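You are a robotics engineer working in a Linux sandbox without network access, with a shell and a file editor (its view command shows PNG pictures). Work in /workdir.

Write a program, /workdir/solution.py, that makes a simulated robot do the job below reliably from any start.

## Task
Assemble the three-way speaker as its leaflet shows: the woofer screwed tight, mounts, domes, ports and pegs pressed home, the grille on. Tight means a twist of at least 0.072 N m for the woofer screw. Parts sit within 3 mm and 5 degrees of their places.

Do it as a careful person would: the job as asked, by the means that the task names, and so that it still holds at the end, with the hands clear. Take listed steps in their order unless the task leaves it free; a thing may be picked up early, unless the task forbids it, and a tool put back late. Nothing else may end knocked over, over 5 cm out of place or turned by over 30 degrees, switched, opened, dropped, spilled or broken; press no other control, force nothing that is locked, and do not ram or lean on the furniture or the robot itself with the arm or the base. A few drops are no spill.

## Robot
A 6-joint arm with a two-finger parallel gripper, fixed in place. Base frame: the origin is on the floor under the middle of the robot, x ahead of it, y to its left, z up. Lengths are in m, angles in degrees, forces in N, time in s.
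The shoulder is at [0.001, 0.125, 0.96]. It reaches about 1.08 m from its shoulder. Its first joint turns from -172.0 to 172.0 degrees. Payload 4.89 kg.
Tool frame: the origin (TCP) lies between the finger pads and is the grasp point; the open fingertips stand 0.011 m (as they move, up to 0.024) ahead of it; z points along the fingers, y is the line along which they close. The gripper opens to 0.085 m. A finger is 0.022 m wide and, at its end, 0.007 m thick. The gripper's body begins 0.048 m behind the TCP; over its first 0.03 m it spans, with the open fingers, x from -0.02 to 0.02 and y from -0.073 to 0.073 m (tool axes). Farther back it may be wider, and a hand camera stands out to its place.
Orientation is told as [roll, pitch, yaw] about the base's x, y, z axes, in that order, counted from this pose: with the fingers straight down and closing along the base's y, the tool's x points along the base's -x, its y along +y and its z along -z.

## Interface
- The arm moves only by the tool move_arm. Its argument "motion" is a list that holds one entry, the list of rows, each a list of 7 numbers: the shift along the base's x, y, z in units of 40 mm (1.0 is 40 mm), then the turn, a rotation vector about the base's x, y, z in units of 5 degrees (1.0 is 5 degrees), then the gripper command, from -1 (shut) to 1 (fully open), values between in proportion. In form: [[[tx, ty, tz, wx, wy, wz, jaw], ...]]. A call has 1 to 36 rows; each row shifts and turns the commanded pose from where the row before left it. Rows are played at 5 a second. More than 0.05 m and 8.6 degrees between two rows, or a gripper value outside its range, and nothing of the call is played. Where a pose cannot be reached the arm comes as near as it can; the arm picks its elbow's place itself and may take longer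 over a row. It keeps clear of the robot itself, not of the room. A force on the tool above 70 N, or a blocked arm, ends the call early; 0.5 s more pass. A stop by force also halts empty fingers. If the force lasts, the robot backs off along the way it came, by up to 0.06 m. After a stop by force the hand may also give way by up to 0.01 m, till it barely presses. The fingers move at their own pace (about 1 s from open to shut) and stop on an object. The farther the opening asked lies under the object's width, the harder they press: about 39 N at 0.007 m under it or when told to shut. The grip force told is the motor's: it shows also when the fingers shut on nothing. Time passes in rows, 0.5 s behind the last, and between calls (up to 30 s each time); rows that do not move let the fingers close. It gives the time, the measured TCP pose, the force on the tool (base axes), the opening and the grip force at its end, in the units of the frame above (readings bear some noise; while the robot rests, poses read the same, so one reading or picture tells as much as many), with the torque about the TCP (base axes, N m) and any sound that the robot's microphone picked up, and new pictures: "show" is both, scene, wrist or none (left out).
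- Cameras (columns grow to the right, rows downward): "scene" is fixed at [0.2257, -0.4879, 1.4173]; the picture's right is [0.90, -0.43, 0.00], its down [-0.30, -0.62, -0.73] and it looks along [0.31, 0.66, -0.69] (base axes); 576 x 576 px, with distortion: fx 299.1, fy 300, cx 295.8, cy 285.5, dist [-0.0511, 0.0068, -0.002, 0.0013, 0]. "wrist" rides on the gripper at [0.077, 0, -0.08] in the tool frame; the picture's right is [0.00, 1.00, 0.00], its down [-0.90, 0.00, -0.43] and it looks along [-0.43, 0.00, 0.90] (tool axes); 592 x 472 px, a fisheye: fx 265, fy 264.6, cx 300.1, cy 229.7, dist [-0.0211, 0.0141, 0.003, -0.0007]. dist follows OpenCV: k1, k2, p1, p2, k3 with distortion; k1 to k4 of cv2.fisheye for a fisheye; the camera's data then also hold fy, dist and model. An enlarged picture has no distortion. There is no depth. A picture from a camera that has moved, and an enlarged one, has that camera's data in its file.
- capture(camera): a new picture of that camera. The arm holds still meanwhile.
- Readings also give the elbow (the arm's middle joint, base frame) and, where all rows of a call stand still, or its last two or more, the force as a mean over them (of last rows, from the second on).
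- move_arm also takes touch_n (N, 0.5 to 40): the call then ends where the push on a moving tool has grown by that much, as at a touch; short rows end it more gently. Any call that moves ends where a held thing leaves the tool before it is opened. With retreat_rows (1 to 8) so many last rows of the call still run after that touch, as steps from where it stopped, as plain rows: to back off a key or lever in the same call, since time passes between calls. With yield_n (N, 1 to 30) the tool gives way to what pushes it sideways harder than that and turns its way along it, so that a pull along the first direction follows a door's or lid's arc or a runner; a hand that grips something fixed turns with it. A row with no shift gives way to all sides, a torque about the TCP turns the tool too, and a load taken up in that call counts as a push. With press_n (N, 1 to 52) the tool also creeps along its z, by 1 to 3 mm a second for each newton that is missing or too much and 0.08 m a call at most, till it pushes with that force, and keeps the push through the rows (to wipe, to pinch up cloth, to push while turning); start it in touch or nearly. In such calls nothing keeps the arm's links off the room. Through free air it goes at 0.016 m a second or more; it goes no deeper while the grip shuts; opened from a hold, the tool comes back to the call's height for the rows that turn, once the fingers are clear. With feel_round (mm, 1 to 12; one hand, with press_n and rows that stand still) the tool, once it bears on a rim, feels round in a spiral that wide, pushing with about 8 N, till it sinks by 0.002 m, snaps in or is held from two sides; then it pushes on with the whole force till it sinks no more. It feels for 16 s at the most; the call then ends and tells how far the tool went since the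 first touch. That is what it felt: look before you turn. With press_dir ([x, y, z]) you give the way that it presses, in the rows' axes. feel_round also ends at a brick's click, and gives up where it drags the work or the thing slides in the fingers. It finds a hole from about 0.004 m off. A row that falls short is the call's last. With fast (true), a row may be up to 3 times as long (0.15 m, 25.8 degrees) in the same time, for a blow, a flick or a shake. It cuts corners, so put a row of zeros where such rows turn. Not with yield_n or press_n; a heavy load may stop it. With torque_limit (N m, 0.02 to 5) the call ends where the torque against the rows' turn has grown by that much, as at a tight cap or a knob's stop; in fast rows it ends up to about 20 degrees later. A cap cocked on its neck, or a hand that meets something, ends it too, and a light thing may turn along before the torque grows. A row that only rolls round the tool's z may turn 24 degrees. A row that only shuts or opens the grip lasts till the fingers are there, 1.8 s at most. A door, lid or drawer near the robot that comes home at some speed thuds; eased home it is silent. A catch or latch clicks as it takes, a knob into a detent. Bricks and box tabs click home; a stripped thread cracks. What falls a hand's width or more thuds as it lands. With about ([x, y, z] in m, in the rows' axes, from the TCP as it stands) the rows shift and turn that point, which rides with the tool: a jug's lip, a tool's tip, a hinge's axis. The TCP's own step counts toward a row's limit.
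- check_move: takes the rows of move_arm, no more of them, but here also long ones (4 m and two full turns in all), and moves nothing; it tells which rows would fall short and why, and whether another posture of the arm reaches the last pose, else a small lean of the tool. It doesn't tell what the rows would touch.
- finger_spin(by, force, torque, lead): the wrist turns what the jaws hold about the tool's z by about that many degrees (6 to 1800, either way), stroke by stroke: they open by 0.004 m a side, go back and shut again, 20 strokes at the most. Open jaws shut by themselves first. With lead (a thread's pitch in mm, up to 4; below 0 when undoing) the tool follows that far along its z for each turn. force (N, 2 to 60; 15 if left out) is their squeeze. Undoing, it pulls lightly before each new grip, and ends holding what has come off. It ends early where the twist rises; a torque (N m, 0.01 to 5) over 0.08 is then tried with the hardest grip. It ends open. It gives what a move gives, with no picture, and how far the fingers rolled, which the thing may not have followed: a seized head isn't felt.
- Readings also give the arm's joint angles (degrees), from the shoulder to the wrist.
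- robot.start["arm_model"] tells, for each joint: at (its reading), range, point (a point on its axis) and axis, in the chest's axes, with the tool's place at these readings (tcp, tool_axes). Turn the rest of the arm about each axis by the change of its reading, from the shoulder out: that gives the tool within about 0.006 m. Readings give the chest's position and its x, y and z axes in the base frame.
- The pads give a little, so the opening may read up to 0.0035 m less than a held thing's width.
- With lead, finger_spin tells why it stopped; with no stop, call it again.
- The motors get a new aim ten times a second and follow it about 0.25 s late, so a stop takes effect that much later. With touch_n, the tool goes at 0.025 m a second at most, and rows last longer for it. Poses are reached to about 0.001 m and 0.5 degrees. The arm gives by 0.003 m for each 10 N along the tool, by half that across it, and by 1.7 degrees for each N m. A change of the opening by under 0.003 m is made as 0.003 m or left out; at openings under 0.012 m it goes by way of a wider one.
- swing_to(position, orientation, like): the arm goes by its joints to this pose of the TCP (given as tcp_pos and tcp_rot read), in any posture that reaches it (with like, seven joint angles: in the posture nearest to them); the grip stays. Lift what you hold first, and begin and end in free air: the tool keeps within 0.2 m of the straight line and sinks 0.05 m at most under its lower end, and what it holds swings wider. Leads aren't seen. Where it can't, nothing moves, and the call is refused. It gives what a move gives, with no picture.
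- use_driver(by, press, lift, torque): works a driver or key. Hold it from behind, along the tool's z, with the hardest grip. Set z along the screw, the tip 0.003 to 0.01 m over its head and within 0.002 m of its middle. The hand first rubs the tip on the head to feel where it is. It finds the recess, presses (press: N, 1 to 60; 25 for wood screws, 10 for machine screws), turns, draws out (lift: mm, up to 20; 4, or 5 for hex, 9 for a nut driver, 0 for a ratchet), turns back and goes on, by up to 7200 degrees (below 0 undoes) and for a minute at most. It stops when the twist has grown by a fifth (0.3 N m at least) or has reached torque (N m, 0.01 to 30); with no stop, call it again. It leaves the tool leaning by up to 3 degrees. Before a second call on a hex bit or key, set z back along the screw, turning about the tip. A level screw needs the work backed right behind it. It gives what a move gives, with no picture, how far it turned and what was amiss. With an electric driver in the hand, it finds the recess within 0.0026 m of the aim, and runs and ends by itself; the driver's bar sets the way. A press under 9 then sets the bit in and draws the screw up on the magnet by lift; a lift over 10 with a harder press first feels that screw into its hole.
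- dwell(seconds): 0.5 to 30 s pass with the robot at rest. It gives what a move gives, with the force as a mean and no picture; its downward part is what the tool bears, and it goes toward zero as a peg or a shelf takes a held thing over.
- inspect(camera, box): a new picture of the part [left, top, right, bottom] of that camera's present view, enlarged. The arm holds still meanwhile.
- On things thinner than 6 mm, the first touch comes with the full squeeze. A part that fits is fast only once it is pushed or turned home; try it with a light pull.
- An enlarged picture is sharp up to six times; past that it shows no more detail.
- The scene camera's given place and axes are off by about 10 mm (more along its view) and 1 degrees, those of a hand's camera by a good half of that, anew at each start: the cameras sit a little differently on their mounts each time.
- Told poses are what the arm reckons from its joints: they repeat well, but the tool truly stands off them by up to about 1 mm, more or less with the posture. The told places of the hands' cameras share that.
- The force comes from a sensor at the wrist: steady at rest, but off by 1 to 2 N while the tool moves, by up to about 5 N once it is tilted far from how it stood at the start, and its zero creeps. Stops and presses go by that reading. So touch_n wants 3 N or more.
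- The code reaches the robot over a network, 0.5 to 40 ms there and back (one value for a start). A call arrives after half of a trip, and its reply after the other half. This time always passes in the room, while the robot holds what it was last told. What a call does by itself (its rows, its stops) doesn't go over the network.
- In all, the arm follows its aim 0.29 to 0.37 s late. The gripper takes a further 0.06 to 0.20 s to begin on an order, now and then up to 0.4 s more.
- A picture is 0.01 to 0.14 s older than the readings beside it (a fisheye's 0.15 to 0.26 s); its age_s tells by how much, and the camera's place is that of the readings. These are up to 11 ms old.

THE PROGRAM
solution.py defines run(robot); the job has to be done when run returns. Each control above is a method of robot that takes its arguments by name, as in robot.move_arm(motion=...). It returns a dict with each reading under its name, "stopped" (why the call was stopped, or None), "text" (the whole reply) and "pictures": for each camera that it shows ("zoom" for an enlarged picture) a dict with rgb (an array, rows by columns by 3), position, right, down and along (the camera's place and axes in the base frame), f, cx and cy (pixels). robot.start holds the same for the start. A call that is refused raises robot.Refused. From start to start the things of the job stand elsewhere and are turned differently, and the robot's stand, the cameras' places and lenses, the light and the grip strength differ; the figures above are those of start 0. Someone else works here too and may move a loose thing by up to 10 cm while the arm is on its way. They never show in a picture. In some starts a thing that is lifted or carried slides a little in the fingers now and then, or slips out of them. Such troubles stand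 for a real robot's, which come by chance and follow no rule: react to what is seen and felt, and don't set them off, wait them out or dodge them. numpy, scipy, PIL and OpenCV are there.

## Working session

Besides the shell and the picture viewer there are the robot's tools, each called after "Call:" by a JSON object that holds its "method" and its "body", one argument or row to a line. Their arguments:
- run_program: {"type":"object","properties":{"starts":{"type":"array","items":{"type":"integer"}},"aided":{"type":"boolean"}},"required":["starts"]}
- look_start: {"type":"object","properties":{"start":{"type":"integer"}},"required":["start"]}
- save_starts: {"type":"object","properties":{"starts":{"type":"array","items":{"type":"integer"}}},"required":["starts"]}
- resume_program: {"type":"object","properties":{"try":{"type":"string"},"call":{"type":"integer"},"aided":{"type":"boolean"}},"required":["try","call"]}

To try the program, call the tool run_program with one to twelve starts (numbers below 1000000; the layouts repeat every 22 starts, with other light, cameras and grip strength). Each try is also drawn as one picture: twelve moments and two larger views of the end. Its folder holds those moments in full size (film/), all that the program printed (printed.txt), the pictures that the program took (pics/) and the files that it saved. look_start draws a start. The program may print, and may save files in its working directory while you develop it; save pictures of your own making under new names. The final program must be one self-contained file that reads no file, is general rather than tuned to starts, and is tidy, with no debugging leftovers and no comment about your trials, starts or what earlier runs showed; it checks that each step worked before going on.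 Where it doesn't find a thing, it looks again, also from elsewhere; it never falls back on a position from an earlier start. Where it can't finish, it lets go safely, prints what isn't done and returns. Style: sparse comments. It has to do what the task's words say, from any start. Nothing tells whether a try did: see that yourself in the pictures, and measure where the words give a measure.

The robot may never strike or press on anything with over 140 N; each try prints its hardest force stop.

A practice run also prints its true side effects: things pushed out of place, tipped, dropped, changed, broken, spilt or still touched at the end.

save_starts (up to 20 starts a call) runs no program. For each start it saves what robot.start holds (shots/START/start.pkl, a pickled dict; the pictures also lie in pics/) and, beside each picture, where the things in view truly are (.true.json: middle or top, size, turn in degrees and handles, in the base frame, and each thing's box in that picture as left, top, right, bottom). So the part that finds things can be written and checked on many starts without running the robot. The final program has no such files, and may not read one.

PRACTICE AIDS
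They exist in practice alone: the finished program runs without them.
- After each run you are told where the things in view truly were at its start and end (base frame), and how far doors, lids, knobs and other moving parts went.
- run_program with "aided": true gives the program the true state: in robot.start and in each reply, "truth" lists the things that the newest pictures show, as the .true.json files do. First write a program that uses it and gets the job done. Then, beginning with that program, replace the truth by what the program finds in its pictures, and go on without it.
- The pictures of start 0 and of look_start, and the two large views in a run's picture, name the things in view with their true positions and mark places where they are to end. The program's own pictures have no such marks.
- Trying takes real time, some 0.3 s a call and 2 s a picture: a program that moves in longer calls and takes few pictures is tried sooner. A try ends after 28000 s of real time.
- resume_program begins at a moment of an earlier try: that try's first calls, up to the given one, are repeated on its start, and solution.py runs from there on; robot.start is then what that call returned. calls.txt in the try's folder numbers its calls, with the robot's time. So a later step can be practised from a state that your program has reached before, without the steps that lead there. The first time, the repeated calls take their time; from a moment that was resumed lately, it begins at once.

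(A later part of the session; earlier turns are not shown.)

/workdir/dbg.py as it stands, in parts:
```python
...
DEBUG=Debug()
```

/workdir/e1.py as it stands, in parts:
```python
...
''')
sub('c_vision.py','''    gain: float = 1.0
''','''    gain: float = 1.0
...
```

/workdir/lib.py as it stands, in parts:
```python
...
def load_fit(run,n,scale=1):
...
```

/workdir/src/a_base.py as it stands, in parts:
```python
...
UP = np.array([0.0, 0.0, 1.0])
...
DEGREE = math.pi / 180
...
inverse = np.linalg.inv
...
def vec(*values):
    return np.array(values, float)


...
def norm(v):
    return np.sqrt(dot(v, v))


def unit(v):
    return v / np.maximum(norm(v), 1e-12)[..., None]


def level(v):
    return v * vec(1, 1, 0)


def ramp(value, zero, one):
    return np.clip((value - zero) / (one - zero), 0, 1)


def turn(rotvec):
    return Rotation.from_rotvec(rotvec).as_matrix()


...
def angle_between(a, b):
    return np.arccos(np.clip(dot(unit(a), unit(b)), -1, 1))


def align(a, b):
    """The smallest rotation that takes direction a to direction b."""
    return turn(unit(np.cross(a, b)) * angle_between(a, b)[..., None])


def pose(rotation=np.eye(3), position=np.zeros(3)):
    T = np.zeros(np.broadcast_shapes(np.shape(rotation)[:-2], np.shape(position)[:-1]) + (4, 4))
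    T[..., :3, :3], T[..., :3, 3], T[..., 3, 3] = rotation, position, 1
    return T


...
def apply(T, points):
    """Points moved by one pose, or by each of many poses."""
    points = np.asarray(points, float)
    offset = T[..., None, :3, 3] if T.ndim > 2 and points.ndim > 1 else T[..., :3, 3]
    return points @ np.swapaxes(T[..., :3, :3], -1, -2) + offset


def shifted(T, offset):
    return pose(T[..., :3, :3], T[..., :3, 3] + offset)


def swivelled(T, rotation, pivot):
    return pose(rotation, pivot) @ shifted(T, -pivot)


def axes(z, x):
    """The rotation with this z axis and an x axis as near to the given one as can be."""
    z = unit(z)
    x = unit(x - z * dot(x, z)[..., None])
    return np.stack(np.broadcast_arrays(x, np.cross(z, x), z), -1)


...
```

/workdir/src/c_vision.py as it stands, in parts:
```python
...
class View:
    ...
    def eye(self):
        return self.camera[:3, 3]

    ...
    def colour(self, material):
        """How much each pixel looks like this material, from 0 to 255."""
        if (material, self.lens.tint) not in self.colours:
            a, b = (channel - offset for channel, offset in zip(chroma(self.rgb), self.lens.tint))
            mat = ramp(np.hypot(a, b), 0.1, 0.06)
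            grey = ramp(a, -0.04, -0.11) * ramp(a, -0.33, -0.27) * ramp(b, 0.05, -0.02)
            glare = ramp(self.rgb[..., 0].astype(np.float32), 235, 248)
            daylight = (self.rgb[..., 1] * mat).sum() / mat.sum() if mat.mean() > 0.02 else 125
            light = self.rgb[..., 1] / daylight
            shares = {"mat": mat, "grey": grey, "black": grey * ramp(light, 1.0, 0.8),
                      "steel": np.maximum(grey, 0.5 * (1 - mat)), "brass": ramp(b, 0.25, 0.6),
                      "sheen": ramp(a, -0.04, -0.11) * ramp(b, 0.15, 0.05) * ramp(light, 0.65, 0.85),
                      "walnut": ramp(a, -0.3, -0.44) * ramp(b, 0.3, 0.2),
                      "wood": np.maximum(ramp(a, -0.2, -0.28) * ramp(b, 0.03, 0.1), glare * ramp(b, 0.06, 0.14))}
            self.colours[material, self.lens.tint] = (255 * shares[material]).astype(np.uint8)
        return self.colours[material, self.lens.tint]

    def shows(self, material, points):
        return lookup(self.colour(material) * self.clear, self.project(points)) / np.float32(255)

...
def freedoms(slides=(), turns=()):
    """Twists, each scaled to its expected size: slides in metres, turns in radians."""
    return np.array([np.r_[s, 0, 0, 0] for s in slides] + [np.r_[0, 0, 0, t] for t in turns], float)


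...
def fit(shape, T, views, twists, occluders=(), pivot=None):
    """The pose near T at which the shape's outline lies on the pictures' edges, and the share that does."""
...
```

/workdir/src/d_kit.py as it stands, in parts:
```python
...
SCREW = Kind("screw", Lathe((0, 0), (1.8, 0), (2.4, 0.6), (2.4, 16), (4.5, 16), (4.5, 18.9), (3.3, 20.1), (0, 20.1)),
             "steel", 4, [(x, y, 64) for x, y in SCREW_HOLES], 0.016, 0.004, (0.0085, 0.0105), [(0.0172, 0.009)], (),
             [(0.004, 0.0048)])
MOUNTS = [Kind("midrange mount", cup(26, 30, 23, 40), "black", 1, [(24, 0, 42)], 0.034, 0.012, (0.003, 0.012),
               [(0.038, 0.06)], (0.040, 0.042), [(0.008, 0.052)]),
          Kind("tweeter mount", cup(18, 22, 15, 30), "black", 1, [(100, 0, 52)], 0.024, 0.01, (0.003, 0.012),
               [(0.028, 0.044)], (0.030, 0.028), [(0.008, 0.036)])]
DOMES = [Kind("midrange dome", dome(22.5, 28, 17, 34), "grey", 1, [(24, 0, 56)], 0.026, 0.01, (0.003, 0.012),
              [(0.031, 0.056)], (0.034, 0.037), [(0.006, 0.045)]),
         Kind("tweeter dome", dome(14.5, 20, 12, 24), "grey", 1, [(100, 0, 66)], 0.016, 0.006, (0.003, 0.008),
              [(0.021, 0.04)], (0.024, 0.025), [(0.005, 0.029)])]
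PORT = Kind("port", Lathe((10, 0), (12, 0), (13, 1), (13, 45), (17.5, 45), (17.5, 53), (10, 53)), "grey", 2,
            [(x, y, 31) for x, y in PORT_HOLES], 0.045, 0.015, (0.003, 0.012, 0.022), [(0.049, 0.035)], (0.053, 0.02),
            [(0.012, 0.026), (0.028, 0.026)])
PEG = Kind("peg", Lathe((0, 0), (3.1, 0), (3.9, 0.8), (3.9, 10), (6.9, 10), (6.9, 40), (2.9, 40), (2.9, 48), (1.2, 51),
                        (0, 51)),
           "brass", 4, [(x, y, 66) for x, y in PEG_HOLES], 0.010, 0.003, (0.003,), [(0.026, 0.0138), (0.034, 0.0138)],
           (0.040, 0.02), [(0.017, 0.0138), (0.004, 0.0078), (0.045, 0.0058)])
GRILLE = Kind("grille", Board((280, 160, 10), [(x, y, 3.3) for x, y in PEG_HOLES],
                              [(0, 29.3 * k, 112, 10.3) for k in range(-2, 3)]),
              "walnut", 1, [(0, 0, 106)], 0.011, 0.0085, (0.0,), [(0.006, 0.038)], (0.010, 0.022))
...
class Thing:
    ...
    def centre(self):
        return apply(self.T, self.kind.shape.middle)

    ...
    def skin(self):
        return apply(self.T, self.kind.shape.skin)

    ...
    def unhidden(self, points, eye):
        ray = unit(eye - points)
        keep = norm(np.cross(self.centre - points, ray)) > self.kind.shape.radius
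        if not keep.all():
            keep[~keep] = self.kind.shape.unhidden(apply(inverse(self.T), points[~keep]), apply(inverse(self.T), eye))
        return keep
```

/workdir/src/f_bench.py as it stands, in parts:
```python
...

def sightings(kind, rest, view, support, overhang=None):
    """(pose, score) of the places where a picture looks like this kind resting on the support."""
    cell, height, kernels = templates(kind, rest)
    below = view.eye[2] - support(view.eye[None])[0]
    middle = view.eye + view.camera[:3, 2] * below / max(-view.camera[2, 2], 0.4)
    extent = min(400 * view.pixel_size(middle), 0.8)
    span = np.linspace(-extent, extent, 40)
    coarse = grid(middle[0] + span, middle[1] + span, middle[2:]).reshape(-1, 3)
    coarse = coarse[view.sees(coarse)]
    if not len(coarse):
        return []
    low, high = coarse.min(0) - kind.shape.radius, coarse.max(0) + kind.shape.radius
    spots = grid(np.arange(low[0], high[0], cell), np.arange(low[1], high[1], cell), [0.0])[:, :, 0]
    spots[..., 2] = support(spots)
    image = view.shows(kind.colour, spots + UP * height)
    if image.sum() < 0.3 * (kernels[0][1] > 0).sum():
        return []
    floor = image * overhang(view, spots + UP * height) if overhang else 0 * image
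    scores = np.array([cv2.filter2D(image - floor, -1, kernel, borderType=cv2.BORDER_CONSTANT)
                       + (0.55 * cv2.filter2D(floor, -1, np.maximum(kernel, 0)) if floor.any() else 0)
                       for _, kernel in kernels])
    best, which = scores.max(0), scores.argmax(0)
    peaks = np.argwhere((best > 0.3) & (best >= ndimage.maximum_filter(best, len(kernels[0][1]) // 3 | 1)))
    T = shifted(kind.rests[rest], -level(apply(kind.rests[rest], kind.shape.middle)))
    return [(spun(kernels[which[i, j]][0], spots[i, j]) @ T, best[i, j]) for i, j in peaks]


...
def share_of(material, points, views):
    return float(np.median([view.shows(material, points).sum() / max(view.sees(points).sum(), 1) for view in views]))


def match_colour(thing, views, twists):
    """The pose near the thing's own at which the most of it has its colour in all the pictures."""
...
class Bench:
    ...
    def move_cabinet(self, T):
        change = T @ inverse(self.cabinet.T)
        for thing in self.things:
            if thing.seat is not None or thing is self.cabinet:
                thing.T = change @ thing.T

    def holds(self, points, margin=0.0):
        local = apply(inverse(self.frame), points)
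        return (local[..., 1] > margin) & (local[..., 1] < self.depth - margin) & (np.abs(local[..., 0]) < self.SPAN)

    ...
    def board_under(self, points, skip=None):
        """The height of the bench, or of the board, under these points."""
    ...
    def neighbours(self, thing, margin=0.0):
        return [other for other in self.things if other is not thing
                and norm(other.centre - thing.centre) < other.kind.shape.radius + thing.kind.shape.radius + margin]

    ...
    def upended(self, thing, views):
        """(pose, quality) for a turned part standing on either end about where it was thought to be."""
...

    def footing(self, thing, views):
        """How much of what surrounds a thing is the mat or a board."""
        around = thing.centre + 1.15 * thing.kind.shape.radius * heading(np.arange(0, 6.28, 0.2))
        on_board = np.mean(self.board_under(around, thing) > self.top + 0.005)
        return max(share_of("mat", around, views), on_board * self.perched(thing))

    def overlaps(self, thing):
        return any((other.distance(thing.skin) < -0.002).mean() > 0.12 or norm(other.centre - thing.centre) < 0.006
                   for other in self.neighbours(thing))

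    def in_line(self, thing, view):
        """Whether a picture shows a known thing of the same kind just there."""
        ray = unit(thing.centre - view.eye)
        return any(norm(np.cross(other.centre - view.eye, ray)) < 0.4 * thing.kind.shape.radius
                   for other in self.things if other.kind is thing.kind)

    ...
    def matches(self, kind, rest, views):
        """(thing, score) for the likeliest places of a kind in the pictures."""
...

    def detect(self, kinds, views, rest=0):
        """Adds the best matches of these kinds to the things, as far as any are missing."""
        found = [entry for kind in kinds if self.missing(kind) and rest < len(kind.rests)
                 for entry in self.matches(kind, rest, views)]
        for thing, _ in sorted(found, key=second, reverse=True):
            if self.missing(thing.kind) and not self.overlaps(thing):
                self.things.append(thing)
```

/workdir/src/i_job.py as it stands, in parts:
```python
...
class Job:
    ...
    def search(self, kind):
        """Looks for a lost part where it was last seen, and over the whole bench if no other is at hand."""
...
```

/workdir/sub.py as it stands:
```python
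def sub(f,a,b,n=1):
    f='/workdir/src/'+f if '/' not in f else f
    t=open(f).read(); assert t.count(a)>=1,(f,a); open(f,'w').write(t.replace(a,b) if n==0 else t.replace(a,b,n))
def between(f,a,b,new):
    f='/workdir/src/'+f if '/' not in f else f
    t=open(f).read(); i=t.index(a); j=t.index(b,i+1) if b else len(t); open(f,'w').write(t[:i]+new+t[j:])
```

View /workdir/v/a.png

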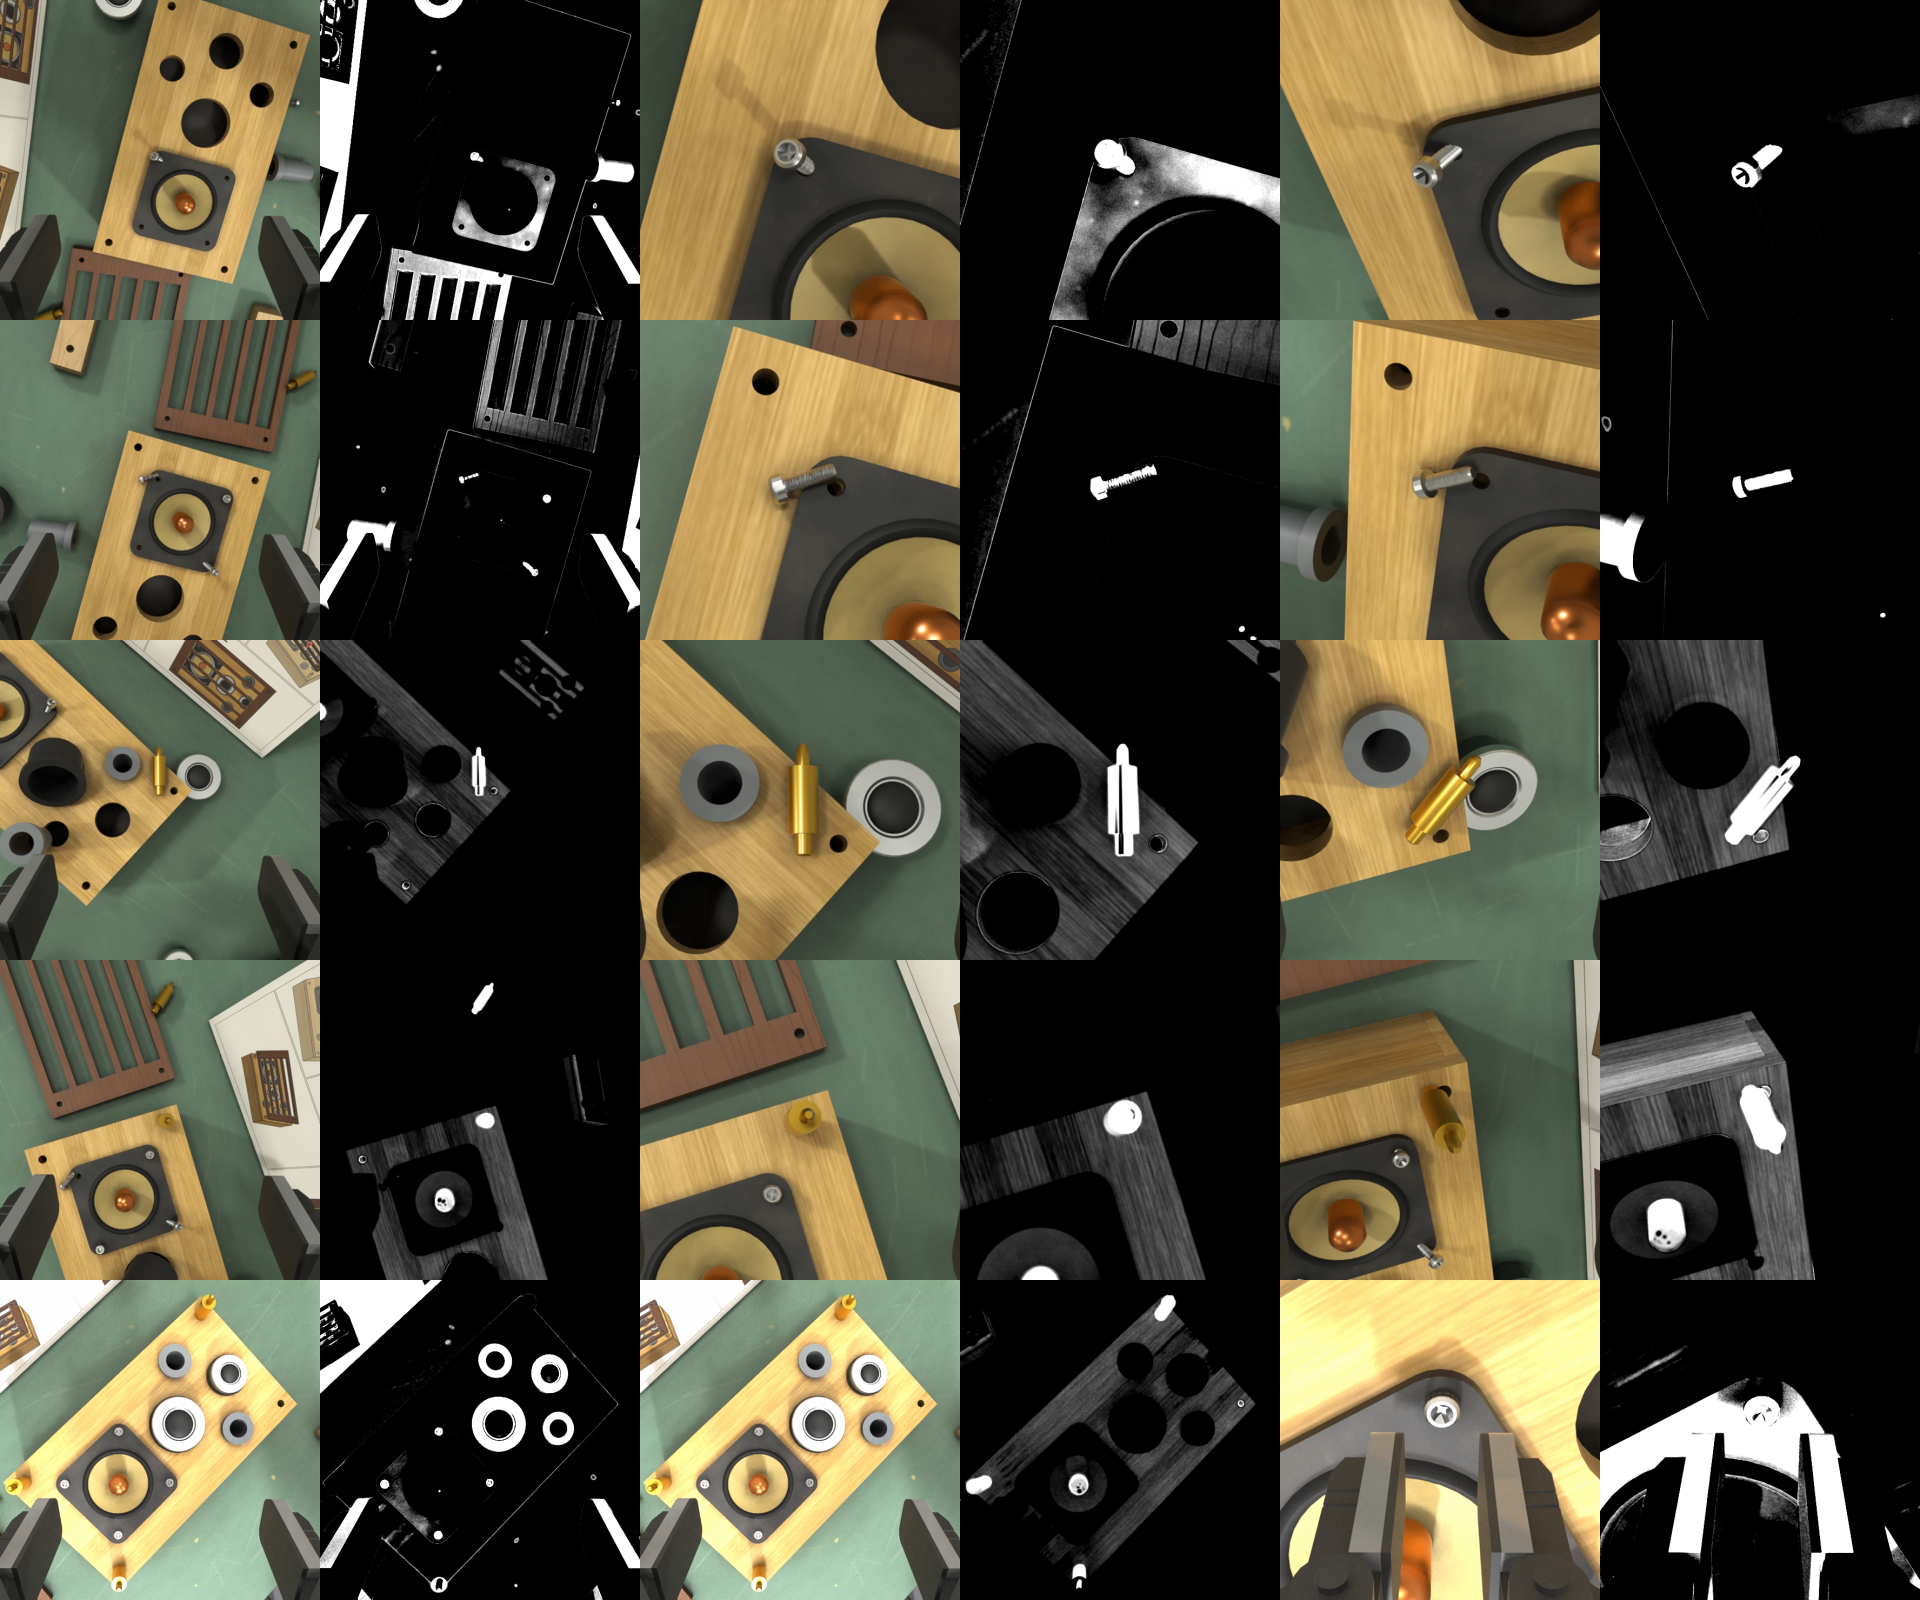

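```bash
cd /workdir && export OMP_NUM_THREADS=1 OPENBLAS_NUM_THREADS=1 && cp -r src old/src_ctx5 && python3 - <<'EOF'
from sub import *
between('c_vision.py','''            daylight = (self.rgb[..., 1] * mat)''','''                      "walnut": ramp''','''            light = self.rgb[..., 1].astype(np.float32)
            light /= (light * mat).sum() / mat.sum() if mat.mean() > 0.02 else 125
            shade = (cv2.blur(light * grey, (121, 121)) + 0.075) / (cv2.blur(grey, (121, 121)) + 0.15)
            shares = {"mat": mat, "grey": grey, "black": grey * ramp(light, 1.0, 0.8), "brass": ramp(b, 0.25, 0.6),
                      "steel": np.maximum(grey * ramp(light / shade, 1.1, 1.35), 0.5 * (1 - mat)),
''')
sub('f_bench.py','peaks = np.argwhere((best > 0.3) &','peaks = np.argwhere((best > least) &')
sub('f_bench.py','def sightings(kind, rest, view, support, overhang=None):','def sightings(kind, rest, view, support, overhang=None, least=0.3):')
sub('f_bench.py','''    def footing(self, thing, views):''','''    def tumbled(self, thing, views):
        """(pose, quality) for a thing that lies anyhow near where it was thought to be, seen from several sides."""
        kind, radius, random = thing.kind, thing.kind.shape.radius, np.random.default_rng(0)
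        others, swing = self.neighbours(thing, 0.06), 0.15 if kind is GRILLE else 1.2

        def refined(T, doubt, flip):
            T = swivelled(T, turn(math.pi * flip * T[:3, 0]), apply(T, kind.shape.middle))
            twists = freedoms(np.eye(3) * min(0.3 * radius, 0.012), np.eye(3) * min(0.3, 0.015 / radius))
            return fit(kind.shape, T, views, doubt * twists, others)

        trials = [Thing(kind, swivelled(thing.T, turn(v), thing.centre)) for v in swing * random.normal(size=(14, 3))]
        starts = [match_colour(trial, views, freedoms(np.eye(3) * 0.01, np.eye(3) * swing / 4)) for trial in trials]
        starts += [shifted(pose(axes(UP, thing.T[:3, 1])), thing.centre - UP * (kind.shape.middle[2] + depth))
                   for depth in np.linspace(0, kind.travel, 4)]
        fits = [refined(T, 0.6, flip) for T, flip in product(starts, (0, 1))]
        for doubt in (1, 0.5, 0.2):
            fits += [refined(T, doubt, flip) for (T, _), flip in product(sorted(fits, key=second)[-5:], (0, 1))]
        return max(fits, key=second)

    def footing(self, thing, views):''')
sub('f_bench.py','''    def detect(self, kinds, views, rest=0):''','''    def suspects(self, kind, view):
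        """Things of a kind, likeliest first, where a picture shows its colour and no known thing accounts for that."""
        seen = [entry for rest in range(len(kind.rests))
                for entry in sightings(kind, rest, view, self.board_under, self.overhang, 0.15)]
        for T, score in sorted(seen, key=second, reverse=True):
            thing = Thing(kind, T)
            if self.holds(thing.centre, -0.01) and not self.in_line(thing, view):
                thing.score = score
                yield thing

    def detect(self, kinds, views, rest=0):''')
EOF
cat > t70.py <<'EOF'
from lib import *
run='runs/042_start31'; truth=pickle.load(open('tumbled_truth.pkl','rb')); known=[]
for n in (3,6,9,12,14,17,22,24,26):
    d,b,t,views=load_fit(run,n); kind=t.kind; T,C=truth[n]; b.move_cabinet(C); b.things.remove(t); b.things+=known; true=Thing(kind,T)
    s=pickle.load(open('runs/037_start31/state19.pkl','rb')); b.frame,b.depth,b.refuted=s['frame'],s['depth'],[]
    DEBUG.detail=lambda *a: None
    print(n,kind.name)
    for rest in range(3):
        for th,sc in b.matches(kind,rest,views[:2]): print('   strict',rest,round(sc,2),np.round((th.centre-true.centre)*1000))
    view=views[0] if kind.shape.width<.03 else views[1]
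    S=list(b.suspects(kind,view))
    print('   ',[(round(float(x.score),2),int(norm(level(x.centre-true.centre))*1000)) for x in S[:16]])
    near=[x for x in S if norm(level(x.centre-true.centre))<.02]
    for x in near[:2]:
        t0=time.time(); F,q=b.tumbled(x,views[2:])
        print('    from',np.round((x.centre-true.centre)*1000),'q',round(q,2),np.round((apply(F,kind.shape.middle)-true.centre)*1000,1),round(angle_between(F[:3,2],T[:3,2])/DEGREE,1),round(time.time()-t0),'s',flush=True)
    known.append(true)
EOF
python3 t70.py
```

```text
3 screw
   strict 2 0.56 [ -37. -191.  -75.]
   strict 2 0.34 [-140.  178.  -65.]
    [(0.57, 194), (0.57, 208), (0.56, 210), (0.5, 205), (0.5, 181), (0.49, 187), (0.49, 181), (0.49, 177), (0.47, 172), (0.47, 178), (0.46, 181), (0.46, 179), (0.46, 178), (0.41, 177), (0.41, 180), (0.39, 211)]
    from [2. 2. 1.] q 0.68 [-0. -0.  0.] 0.1 7 s
    from [4. 2. 1.] q 0.68 [0. 0. 0.] 0.1 7 s
6 screw
   strict 1 0.41 [-235.   36.  -67.]
   strict 2 0.43 [-243.   36.  -67.]
    [(0.62, 189), (0.61, 230), (0.6, 199), (0.48, 193), (0.46, 0), (0.44, 233), (0.44, 219), (0.43, 212), (0.43, 2), (0.42, 196), (0.42, 207), (0.39, 204), (0.39, 213), (0.36, 151), (0.35, 244), (0.35, 153)]
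    from [0. 1. 9.] q 0.62 [-0.5  1.2  0. ] 6.4 7 s
    from [-1.  3.  9.] q 0.65 [-0.2  1.   0.1] 4.9 6 s
9 screw
    [(0.66, 236), (0.53, 251), (0.5, 256), (0.49, 250), (0.48, 226), (0.48, 236), (0.46, 257), (0.45, 86), (0.43, 127), (0.41, 241), (0.4, 253), (0.39, 124), (0.38, 242), (0.37, 120), (0.36, 119), (0.36, 231)]
    from [ 0.  2. -2.] q 0.63 [ 0.  -0.  -0.1] 0.8 7 s
    from [-1. -4.  5.] q 0.62 [ 0.  -0.  -0.1] 0.8 7 s
12 screw
    [(0.6, 233), (0.57, 187), (0.56, 180), (0.55, 181), (0.5, 249), (0.48, 233), (0.47, 223), (0.47, 233), (0.47, 108), (0.46, 248), (0.46, 1), (0.45, 250), (0.42, 0), (0.42, 129), (0.42, 244), (0.4, 244)]
    from [-0.  1.  7.] q 0.66 [0.1 0.  0.1] 0.7 6 s
    from [-0. -1.  7.] q 0.67 [0.  0.1 0. ] 0.6 6 s
14 midrange mount
    [(0.84, 3), (0.73, 3), (0.73, 3), (0.55, 482), (0.55, 482), (0.51, 303), (0.51, 303), (0.37, 162), (0.36, 166), (0.34, 107), (0.34, 117), (0.33, 67), (0.31, 66), (0.31, 369), (0.31, 369), (0.3, 105)]
    from [ 0.  3. 14.] q 0.76 [-0.  0.  0.] 0.0 10 s
    from [0. 3. 6.] q 0.76 [-0. -0. -0.] 0.0 11 s
17 port
   strict 0 1.08 [-71. -15.  23.]
   strict 2 1.07 [-0.  0. 44.]
    [(0.63, 72), (0.63, 1), (0.6, 56), (0.56, 110), (0.55, 328), (0.55, 326), (0.55, 328), (0.55, 326), (0.55, 324), (0.55, 323), (0.55, 327), (0.55, 326), (0.55, 324), (0.55, 322), (0.55, 321), (0.55, 319)]
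    from [-0.  1. 44.] q 0.9 [-0.  0. -0.] 0.1 8 s
    from [13.  1. 33.] q 0.9 [-0. -0.  0.] 0.0 8 s
22 port
   strict 0 1.0 [ 13.   6. -16.]
   strict 1 1.51 [ 0.  0. -0.]
   strict 2 0.74 [ -89. -140.  -76.]
    [(0.65, 213), (0.61, 1), (0.61, 113), (0.58, 56), (0.56, 95), (0.56, 152), (0.55, 281), (0.55, 280), (0.55, 279), (0.55, 278), (0.55, 278), (0.55, 276), (0.55, 276), (0.55, 275), (0.55, 275), (0.55, 274)]
    from [ 1. -1. -0.] q 0.9 [-0.  0.  0.] 0.0 11 s
    from [ 9. -1. -0.] q 0.9 [-0. -0.  0.] 0.0 10 s
24 peg
   strict 0 1.33 [  2.   4. -15.]
    [(0.51, 21), (0.5, 5), (0.49, 5), (0.49, 22), (0.48, 22), (0.48, 1), (0.39, 15), (0.38, 15), (0.29, 148), (0.27, 148), (0.23, 194), (0.2, 218), (0.18, 29), (0.17, 176), (0.17, 173), (0.16, 176)]
    from [-6.  2. 19.] q 0.84 [ 0. -0. -0.] 0.0 7 s
    from [-6.  2. 19.] q 0.84 [0. 0. 0.] 0.0 7 s
26 peg
   strict 0 0.93 [  4.   4. -20.]
   strict 1 1.57 [-0.  0.  0.]
   strict 2 1.48 [-0.  0.  0.]
    [(0.66, 0), (0.65, 0), (0.56, 128), (0.55, 128), (0.42, 79), (0.41, 79), (0.4, 10), (0.35, 85), (0.24, 200), (0.17, 193), (0.17, 116), (0.17, 193), (0.17, 116), (0.16, 149), (0.16, 149), (0.15, 197)]
    from [-0.  0.  0.] q 0.81 [ 0. -0. -0.] 0.0 7 s
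    from [-0.  0.  0.] q 0.82 [ 0. -0. -0.] 0.0 6 s
```

```bash
cd /workdir && export OMP_NUM_THREADS=1 OPENBLAS_NUM_THREADS=1 && cat > t71.py <<'EOF'
from lib import *
run='runs/042_start31'; truth=pickle.load(open('tumbled_truth.pkl','rb')); known=[]
cases={3:[(SCREW,(-25,25)),(PEG,(-25,37))],12:[(SCREW,(-40,-38))],
 17:[(k,(100,0)) for k in (PORT,MOUNTS[1],DOMES[1],DOMES[0])]+[(k,(68,49)) for k in (MOUNTS[1],DOMES[1],PEG)],
 14:[(k,p) for p in ((100,0),(68,-49)) for k in (PORT,MOUNTS[1],DOMES[1])]+[(k,(24,0)) for k in (PORT,MOUNTS[1],DOMES[0],DOMES[1])]+[(MOUNTS[0],(-30,0))],
 24:[(SCREW,(126,66)),(PEG,(126,66)),(PORT,(100,0))]}
part=int(sys.argv[1])
for n in (3,6,9,12,14,17,22,24,26):
    d,b,t,views=load_fit(run,n); T,C=truth[n]; b.move_cabinet(C); b.things.remove(t); known.append(Thing(t.kind,T)); b.things+=known
    for kind,p in cases.get(n,[])[part::2]:
        x=Thing(kind,C@pose(position=vec(*p,76)/1000)); F,q=b.tumbled(x,views[2:]); x.T=F
        print(n,kind.name,p,'q',round(q,2),np.round(apply(inverse(C),x.centre)*1000),np.round(F[2,2],2),'top',round((x.skin[:,2].max()-b.top)*1000),'overlaps',b.overlaps(x),'like',round(share_of(kind.colour,x.skin,views[2:]),2),flush=True)
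EOF
python3 t71.py 0 > o1 & python3 t71.py 1 > o2; wait; cat o1 o2 | sort -n
```

```text
3 peg (-25, 37) q 0.24 [-24.  43.  66.] -1.0 top 91 overlaps True like 0.11
3 screw (-25, 25) q 0.82 [-23.  42.  81.] -1.0 top 91 overlaps True like 0.77
12 screw (-40, -38) q 0.67 [-25. -36.  79.] 1.0 top 89 overlaps True like 0.67
14 midrange dome (24, 0) q 0.35 [30. -5. 93.] -0.66 top 120 overlaps True like 0.9
14 midrange mount (-30, 0) q 0.72 [-24.   2.  48.] -0.53 top 80 overlaps True like 0.52
14 port (100, 0) q 0.48 [101.   0.  50.] 1.0 top 77 overlaps False like 0.51
14 port (24, 0) q 0.74 [29. 12. 59.] -0.94 top 87 overlaps False like 0.89
14 port (68, -49) q 0.47 [ 29. -11.  73.] 0.11 top 94 overlaps False like 0.88
14 tweeter dome (100, 0) q 0.34 [99.  1. 69.] -0.94 top 85 overlaps False like 0.43
14 tweeter dome (24, 0) q 0.64 [28. 10. 60.] -0.59 top 78 overlaps False like 0.88
14 tweeter dome (68, -49) q 0.86 [ 69. -49.  63.] -1.0 top 76 overlaps True like 0.12
14 tweeter mount (100, 0) q 0.62 [100.   0.  62.] -1.0 top 77 overlaps True like 0.32
14 tweeter mount (24, 0) q 0.47 [18.  4. 69.] -0.93 top 89 overlaps False like 0.76
14 tweeter mount (68, -49) q 0.35 [ 38. -14.  69.] 0.27 top 94 overlaps True like 0.77
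17 midrange dome (100, 0) q 0.43 [102.  -0.  55.] -0.96 top 77 overlaps True like 0.2
17 peg (68, 49) q 0.46 [47. 58. 70.] 0.5 top 83 overlaps True like 0.22
17 port (100, 0) q 0.43 [101.  -1.  50.] 1.0 top 78 overlaps False like 0.41
17 tweeter dome (100, 0) q 0.5 [129. -28.  98.] 0.75 top 119 overlaps False like 0.0
17 tweeter dome (68, 49) q 0.39 [64. 52. 66.] 0.04 top 86 overlaps True like 0.66
17 tweeter mount (100, 0) q 0.57 [100.  -0.  62.] -1.0 top 77 overlaps True like 0.33
17 tweeter mount (68, 49) q 0.51 [68. 48. 71.] -1.0 top 86 overlaps True like 0.22
24 peg (126, 66) q 0.85 [100.  69.  83.] 0.0 top 90 overlaps True like 0.85
24 port (100, 0) q 0.43 [101.   4.  48.] 0.99 top 77 overlaps False like 0.2
24 screw (126, 66) q 0.59 [126.  68.  67.] 0.98 top 77 overlaps False like 0.5
```

```bash
cd /workdir && export OMP_NUM_THREADS=1 OPENBLAS_NUM_THREADS=1 && python3 - <<'EOF'
from sub import *
between('f_bench.py','''    def upended(self, thing, views):''','''    def footing(self, thing, views):''','''    def evidence(self, thing, views):
        """The share of a thing that stands out from what bears it, is not hidden, and has its colour."""
        points, shares = thing.skin[::len(thing.kind.shape.skin) // 100 + 1], []
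        for view in views:
            shown = points[:, 2] > self.board_under(points, thing).min() + 0.0015
            for other in self.neighbours(thing):
                shown &= other.unhidden(points, view.eye)
            shares.append(np.mean(shown * view.shows(thing.kind.colour, points)))
        return np.median(shares)

    def tumbled(self, thing, views):
        """(pose, quality) for a thing that lies anyhow near where it was thought to be, seen from several sides."""
        kind, shape, guess, random = thing.kind, thing.kind.shape, thing.T, np.random.default_rng(0)
        swing, flips = (1.2, (0, math.pi)) if isinstance(shape, Lathe) else (0.15, (0,))
        twists = freedoms(np.eye(3) * min(0.3 * shape.radius, 0.012), np.eye(3) * min(0.3, 0.015 / shape.radius))
        others = self.neighbours(thing, 0.06)

        def refined(T, doubt, flip):
            T = swivelled(T, turn(flip * T[:3, 0]), apply(T, shape.middle))
            thing.T, quality = fit(shape, T, views, doubt * twists, others)
            return thing.T, quality * ramp(self.evidence(thing, views), 0.05, 0.2) * (1 - 0.6 * self.overlaps(thing))

        trials = [Thing(kind, swivelled(guess, turn(v), thing.centre)) for v in swing * random.normal(size=(14, 3))]
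        starts = [match_colour(trial, views, freedoms(np.eye(3) * 0.01, np.eye(3) * swing / 4)) for trial in trials]
        starts += [pose(axes(UP, guess[:3, 1 if thing.lying else 0]), thing.centre - shape.middle - UP * depth)
                   for depth in np.linspace(0, kind.travel, 4)]
        fits = [refined(T, 0.6, flip) for T, flip in product(starts, flips)]
        for doubt in (1, 0.5, 0.2):
            fits += [refined(T, doubt, flip) for (T, _), flip in product(sorted(fits, key=second)[-5:], flips)]
        thing.T = guess
        return max(fits, key=second)

    def settle(self, thing):
        """Brings a thing that is nearly in one of its rests on the bench or on a board right into it."""
        axis, support = thing.T[:3, 2], self.board_under(thing.centre[None], thing)[0]
        for rest in thing.kind.rests:
            way = unit(level(axis)) * norm(rest[:2, 2]) + UP * rest[2, 2]
            rise = support + apply(rest, thing.kind.shape.middle)[2] - thing.centre[2]
            if angle_between(axis, way) < 0.1 and abs(rise) < 0.002:
                thing.T = shifted(swivelled(thing.T, align(axis, way), thing.centre), UP * rise)

''')
EOF
sed -i 's/x=Thing(kind,C@pose(position=vec(\*p,76)\/1000)); F,q/x=Thing(kind,C@pose(position=vec(*p,76)\/1000)); F,q/; s/,flush=True)/,"ev",round(b.evidence(x,views[2:]),2),flush=True)/' t71.py
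sed -i "s/round(time.time()-t0),'s',flush/'ev',round(b.evidence(Thing(kind,F),views[2:]),2),round(time.time()-t0),'s',flush/; s/for x in near\[:2\]/for x in near[:1]/; s/for rest in range(3):/for rest in range(0):/" t70.py
(python3 t71.py 0 > o1; python3 t70.py | grep -v "\[(" >> o1) & python3 t71.py 1 > o2; wait; cat o1 o2
```

```text
3 screw (-25, 25) q 0.27 [-23.  39.  85.] 0.84 top 95 overlaps True like 0.74 ev 0.37
12 screw (-40, -38) q 0.43 [-29. -36.  92.] -0.83 top 102 overlaps False like 0.67 ev 0.38
14 port (100, 0) q 0.28 [34. -8. 94.] 0.45 top 122 overlaps False like 0.95 ev 0.4
14 tweeter dome (100, 0) q 0.11 [104.   0.  84.] -0.98 top 99 overlaps False like 0.36 ev 0.14
14 tweeter mount (68, -49) q 0.32 [ 33. -15.  78.] -0.03 top 100 overlaps False like 0.94 ev 0.25
14 port (24, 0) q 0.29 [33. -5. 79.] -0.48 top 102 overlaps False like 0.92 ev 0.22
14 midrange dome (24, 0) q 0.28 [33. -7. 92.] 0.49 top 124 overlaps False like 0.9 ev 0.4
14 midrange mount (-30, 0) q 0.3 [27. -3. 90.] 0.65 top 126 overlaps True like 0.84 ev 0.26
17 port (100, 0) q 0.24 [ 81. -23. 118.] -0.17 top 135 overlaps False like 0.27 ev 0.24
17 tweeter dome (100, 0) q 0.16 [99. -1. 82.] 0.91 top 101 overlaps False like 0.39 ev 0.22
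17 tweeter mount (68, 49) q 0.26 [28.  6. 91.] 0.31 top 117 overlaps False like 0.94 ev 0.27
17 peg (68, 49) q 0.2 [31. 53. 93.] 0.0 top 100 overlaps False like 0.3 ev 0.3
24 screw (126, 66) q 0.36 [125.  66.  81.] -0.99 top 92 overlaps False like 0.5 ev 0.24
24 port (100, 0) q 0.15 [103.   8. 111.] -1.0 top 138 overlaps False like 0.22 ev 0.15
3 screw
    from [2. 2. 1.] q 0.68 [-0. -0.  0.] 0.1 ev 0.65 8 s
6 screw
    from [0. 1. 9.] q 0.62 [-0.6  0.9  0.3] 6.9 ev 0.46 8 s
9 screw
    from [ 0.  2. -2.] q 0.63 [ 0.  -0.  -0.1] 0.8 ev 0.59 9 s
12 screw
    from [-0.  1.  7.] q 0.66 [0.1 0.  0.1] 0.7 ev 0.47 8 s
14 midrange mount
    from [ 0.  3. 14.] q 0.76 [-0.  0.  0.] 0.0 ev 0.63 12 s
17 port
    from [-0.  1. 44.] q 0.87 [-0. -0.  0.] 0.0 ev 0.2 9 s
22 port
    from [ 1. -1. -0.] q 0.9 [-0.  0.  0.] 0.0 ev 0.85 11 s
24 peg
    from [-6.  2. 19.] q 0.84 [ 0. -0. -0.] 0.0 ev 0.9 7 s
26 peg
    from [-0.  0.  0.] q 0.82 [ 0. -0. -0.] 0.0 ev 0.86 7 s
3 peg (-25, 37) q 0.16 [  8.  58. 111.] 0.01 top 118 overlaps False like 0.29 ev 0.2
14 tweeter mount (100, 0) q 0.13 [100.  -0.  90.] 1.0 top 106 overlaps False like 0.24 ev 0.13
14 port (68, -49) q 0.31 [35. -3. 79.] -0.5 top 103 overlaps False like 0.93 ev 0.23
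14 tweeter dome (68, -49) q 0.25 [ 41. -15.  77.] -0.13 top 96 overlaps False like 0.9 ev 0.32
14 tweeter mount (24, 0) q 0.31 [27. -9. 95.] -0.76 top 118 overlaps False like 0.98 ev 0.42
14 tweeter dome (24, 0) q 0.26 [ 34.  -6. 104.] 0.51 top 127 overlaps False like 1.0 ev 0.7
17 tweeter mount (100, 0) q 0.22 [100.  -0.  90.] 1.0 top 105 overlaps False like 0.32 ev 0.23
17 midrange dome (100, 0) q 0.1 [103.  -3. 101.] 0.94 top 126 overlaps False like 0.28 ev 0.18
17 tweeter dome (68, 49) q 0.22 [69. 48. 72.] 0.99 top 86 overlaps False like 0.63 ev 0.16
24 peg (126, 66) q 0.35 [108.  62.  83.] -0.02 top 90 overlaps False like 0.75 ev 0.34
```

```bash
cd /workdir && python3 - <<'EOF'
import glob,re,numpy as np
Q={}
for f in glob.glob('runs/03[678]_start*/log.txt'):
    for l in open(f):
        m=re.search(r'examine ([a-z ]+) q ([\d.]+)',l)
        if m: Q.setdefault(m.group(1),[]).append(float(m.group(2)))
for k,v in Q.items(): print(k,len(v),np.round(np.percentile(v,[2,5,10,25,50,90]),2))
EOF
grep -n "def matches" -A48 src/f_bench.py; grep -n "def look_over" -B1 -A62 src/i_job.py
```

```text
woofer 18 [0.79 0.84 0.86 0.87 0.9  0.93]
screw 195 [0.1  0.29 0.32 0.35 0.38 0.49]
midrange mount 25 [0.14 0.16 0.18 0.4  0.87 0.92]
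tweeter mount 21 [0.   0.   0.02 0.83 0.9  0.92]
midrange dome 20 [0.01 0.02 0.46 0.54 0.57 0.63]
tweeter dome 17 [0.73 0.74 0.75 0.76 0.79 0.82]
port 50 [0.6  0.69 0.75 0.81 0.86 0.94]
peg 152 [0.42 0.48 0.54 0.63 0.76 0.89]
grille 21 [0.43 0.85 0.86 0.88 0.9  0.96]
329:    def matches(self, kind, rest, views):
330-        """(thing, score) for the likeliest places of a kind in the pictures."""
331-        small, radius = kind.shape.width < 0.03, kind.shape.radius
332-        seen = [(T, score, view) for view in views if (view.fisheye is None) == small
333-                for T, score in sightings(kind, rest, view, self.board_under, self.overhang)]
334-        least_quality, least_footing = (0.18, 0.55) if kind is SCREW else (0.42, 0.1)
335-        least_likeness = 0.65 if isinstance(kind.shape, Lathe) and not small else 0.3
336-        tried, budget = [], 2 * self.missing(kind) + 5
337-        for T, score, view in sorted(seen, key=second, reverse=True):
338-            thing = Thing(kind, T)
339-            if (any(norm(thing.centre - centre) < 0.7 * radius for centre in tried)
340-                    or not self.holds(thing.centre, -0.01) or self.footing(thing, [view]) < least_footing
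341-                    or self.overlaps(thing)):
342-                continue
343-            thing.views = [view] + [other for other in self.best_views(thing, views) if other is not view][:2]
344-            slide, spin = 0.0008 + 0.03 * radius, min(0.1, 0.005 / radius)
345-            thing.T, quality = self.refit(thing, thing.views, slide, spin)
346-            if thing.lying and quality > 0.12 and share_of(kind.colour, thing.skin, thing.views) > 0.2:
347-                thing.T, quality = self.refit(thing, thing.views, slide, spin, afresh=True)
348-            footing, remote = self.footing(thing, thing.views), max(norm(thing.centre - self.cabinet.centre) - 0.5, 0)
349-            likeness = share_of(kind.colour, thing.skin, thing.views)
350-            DEBUG.detail(kind.name, thing.centre, round(score, 2), round(quality, 2), round(footing, 2), round(likeness, 2))
351-            mistakes = sum(other is kind and norm(thing.centre - centre) < 0.012 for other, centre in self.refuted)
352-            if (quality > least_quality and footing > least_footing and likeness > least_likeness and mistakes < 2
353-                    and not self.in_line(thing, view)):
354-                yield thing, score + quality - (1 - footing) * (kind is SCREW) - 2 * remote
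355-            tried.append(thing.centre)
356-            budget -= 1
357-            if not budget:
358-                return
359-
360-    def suspects(self, kind, view):
361-        """Things of a kind, likeliest first, where a picture shows its colour and no known thing accounts for that."""
362-        seen = [entry for rest in range(len(kind.rests))
363-                for entry in sightings(kind, rest, view, self.board_under, self.overhang, 0.15)]
364-        for T, score in sorted(seen, key=second, reverse=True):
365-            thing = Thing(kind, T)
366-            if self.holds(thing.centre, -0.01) and not self.in_line(thing, view):
367-                thing.score = score
368-                yield thing
369-
370-    def detect(self, kinds, views, rest=0):
371-        """Adds the best matches of these kinds to the things, as far as any are missing."""
372-        found = [entry for kind in kinds if self.missing(kind) and rest < len(kind.rests)
373-                 for entry in self.matches(kind, rest, views)]
374-        for thing, _ in sorted(found, key=second, reverse=True):
375-            if self.missing(thing.kind) and not self.overlaps(thing):
376-                self.things.append(thing)
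131-
132:    def look_over(self, place, distance):
133-        """Pictures of a patch of the bench."""
134-        target = level(place) + UP * (self.bench.board_under(place[None])[0] + 0.01)
135-        for distance in (distance, distance + 0.1):
136-            with suppress(Trouble):
137-                self.face(target, distance, MAX_OPENING)
138-                break
139-        return [self.arm.zoom(target, 0.15), self.arm.wide()]
140-
141-    def look_for(self, kind, places):
142-        """Looks at one place after the other until a missing part of this kind shows."""
143-        bench, missing = self.bench, self.bench.missing(kind)
144-        for place in places if missing else ():
145-            views = self.look_over(place, 0.4 if kind is GRILLE else 0.3)
146-            for rest in range(len(kind.rests)):
147-                bench.detect([kind], views, rest)
148-                if bench.missing(kind) < missing:
149-                    bench.unclutter(bench.loose(kind))
150-                    return True
151-        return False
152-
153-    def review(self, place):
154-        """Finds the loose parts round a place anew if they have been moved."""
155-        bench, views = self.bench, self.look_over(place, 0.33)
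156-        for thing in [thing for kind in PARTS for thing in bench.loose(kind)]:
157-            shown = bench.best_views(thing, views, 1)
158-            if shown and norm(thing.centre - place) < 0.14 + thing.kind.shape.radius:
159-                if bench.refit(thing, shown, 0.0015, 0.02)[1] < (0.18 if thing.kind is SCREW else 0.35):
160-                    DEBUG("review: gone", thing.kind.name, thing.centre)
161-                    bench.things.remove(thing)
162-        bench.detect(PARTS, views)
163-
164-    def search(self, kind):
165-        """Looks for a lost part where it was last seen, and over the whole bench if no other is at hand."""
166-        bench, places, self.last_seen = self.bench, self.last_seen, []
167-        self.look_for(kind, places)
168-        tiles = sorted(bench.tiles(), key=lambda tile: norm(tile - [bench.cabinet.centre, *places][-1]))
169-        if not bench.loose(kind) and not self.look_for(kind, [*tiles, bench.cabinet.centre]):
170-            bench.refuted.clear()
171-            raise Trouble(f"no loose {kind.name} was found", tries=4)
172-
173-    def forget(self, thing):
174-        self.bench.things.remove(thing)
175-        self.last_seen.append(thing.centre)
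176-
177-    def examine(self, thing, earlier=()):
178-        """Corrects the pose of a loose thing from where the camera is."""
179-        radius = thing.kind.shape.radius
180-        view = self.arm.wide() if thing.kind is GRILLE else self.arm.zoom(thing.centre, 1.5 * radius + 0.012)
181-        views = [view, *earlier]
182-        T, quality = self.bench.refit(thing, views, 0.002, min(0.08, 0.004 / radius), afresh=True)
183-        for other, score in self.bench.upended(thing, views) if quality < 0.6 else ():
184-            if score > max(quality + 0.15, 0.6):
185-                T, quality = other, score
186-        DEBUG.fit("examine", thing, T, quality, views)
187-        if quality < (0.42 if thing.kind is not SCREW else 0.24 if thing.lying else 0.55):
188-            self.bench.refuted.append((thing.kind, thing.centre))
189-            self.forget(thing)
190-            raise Trouble(f"the {thing.kind.name} is not where it was")
191-        thing.T = T
192-
193-    def register(self, views):
194-        """Corrects the cabinet's pose from close pictures of it and of the woofer in it."""
```

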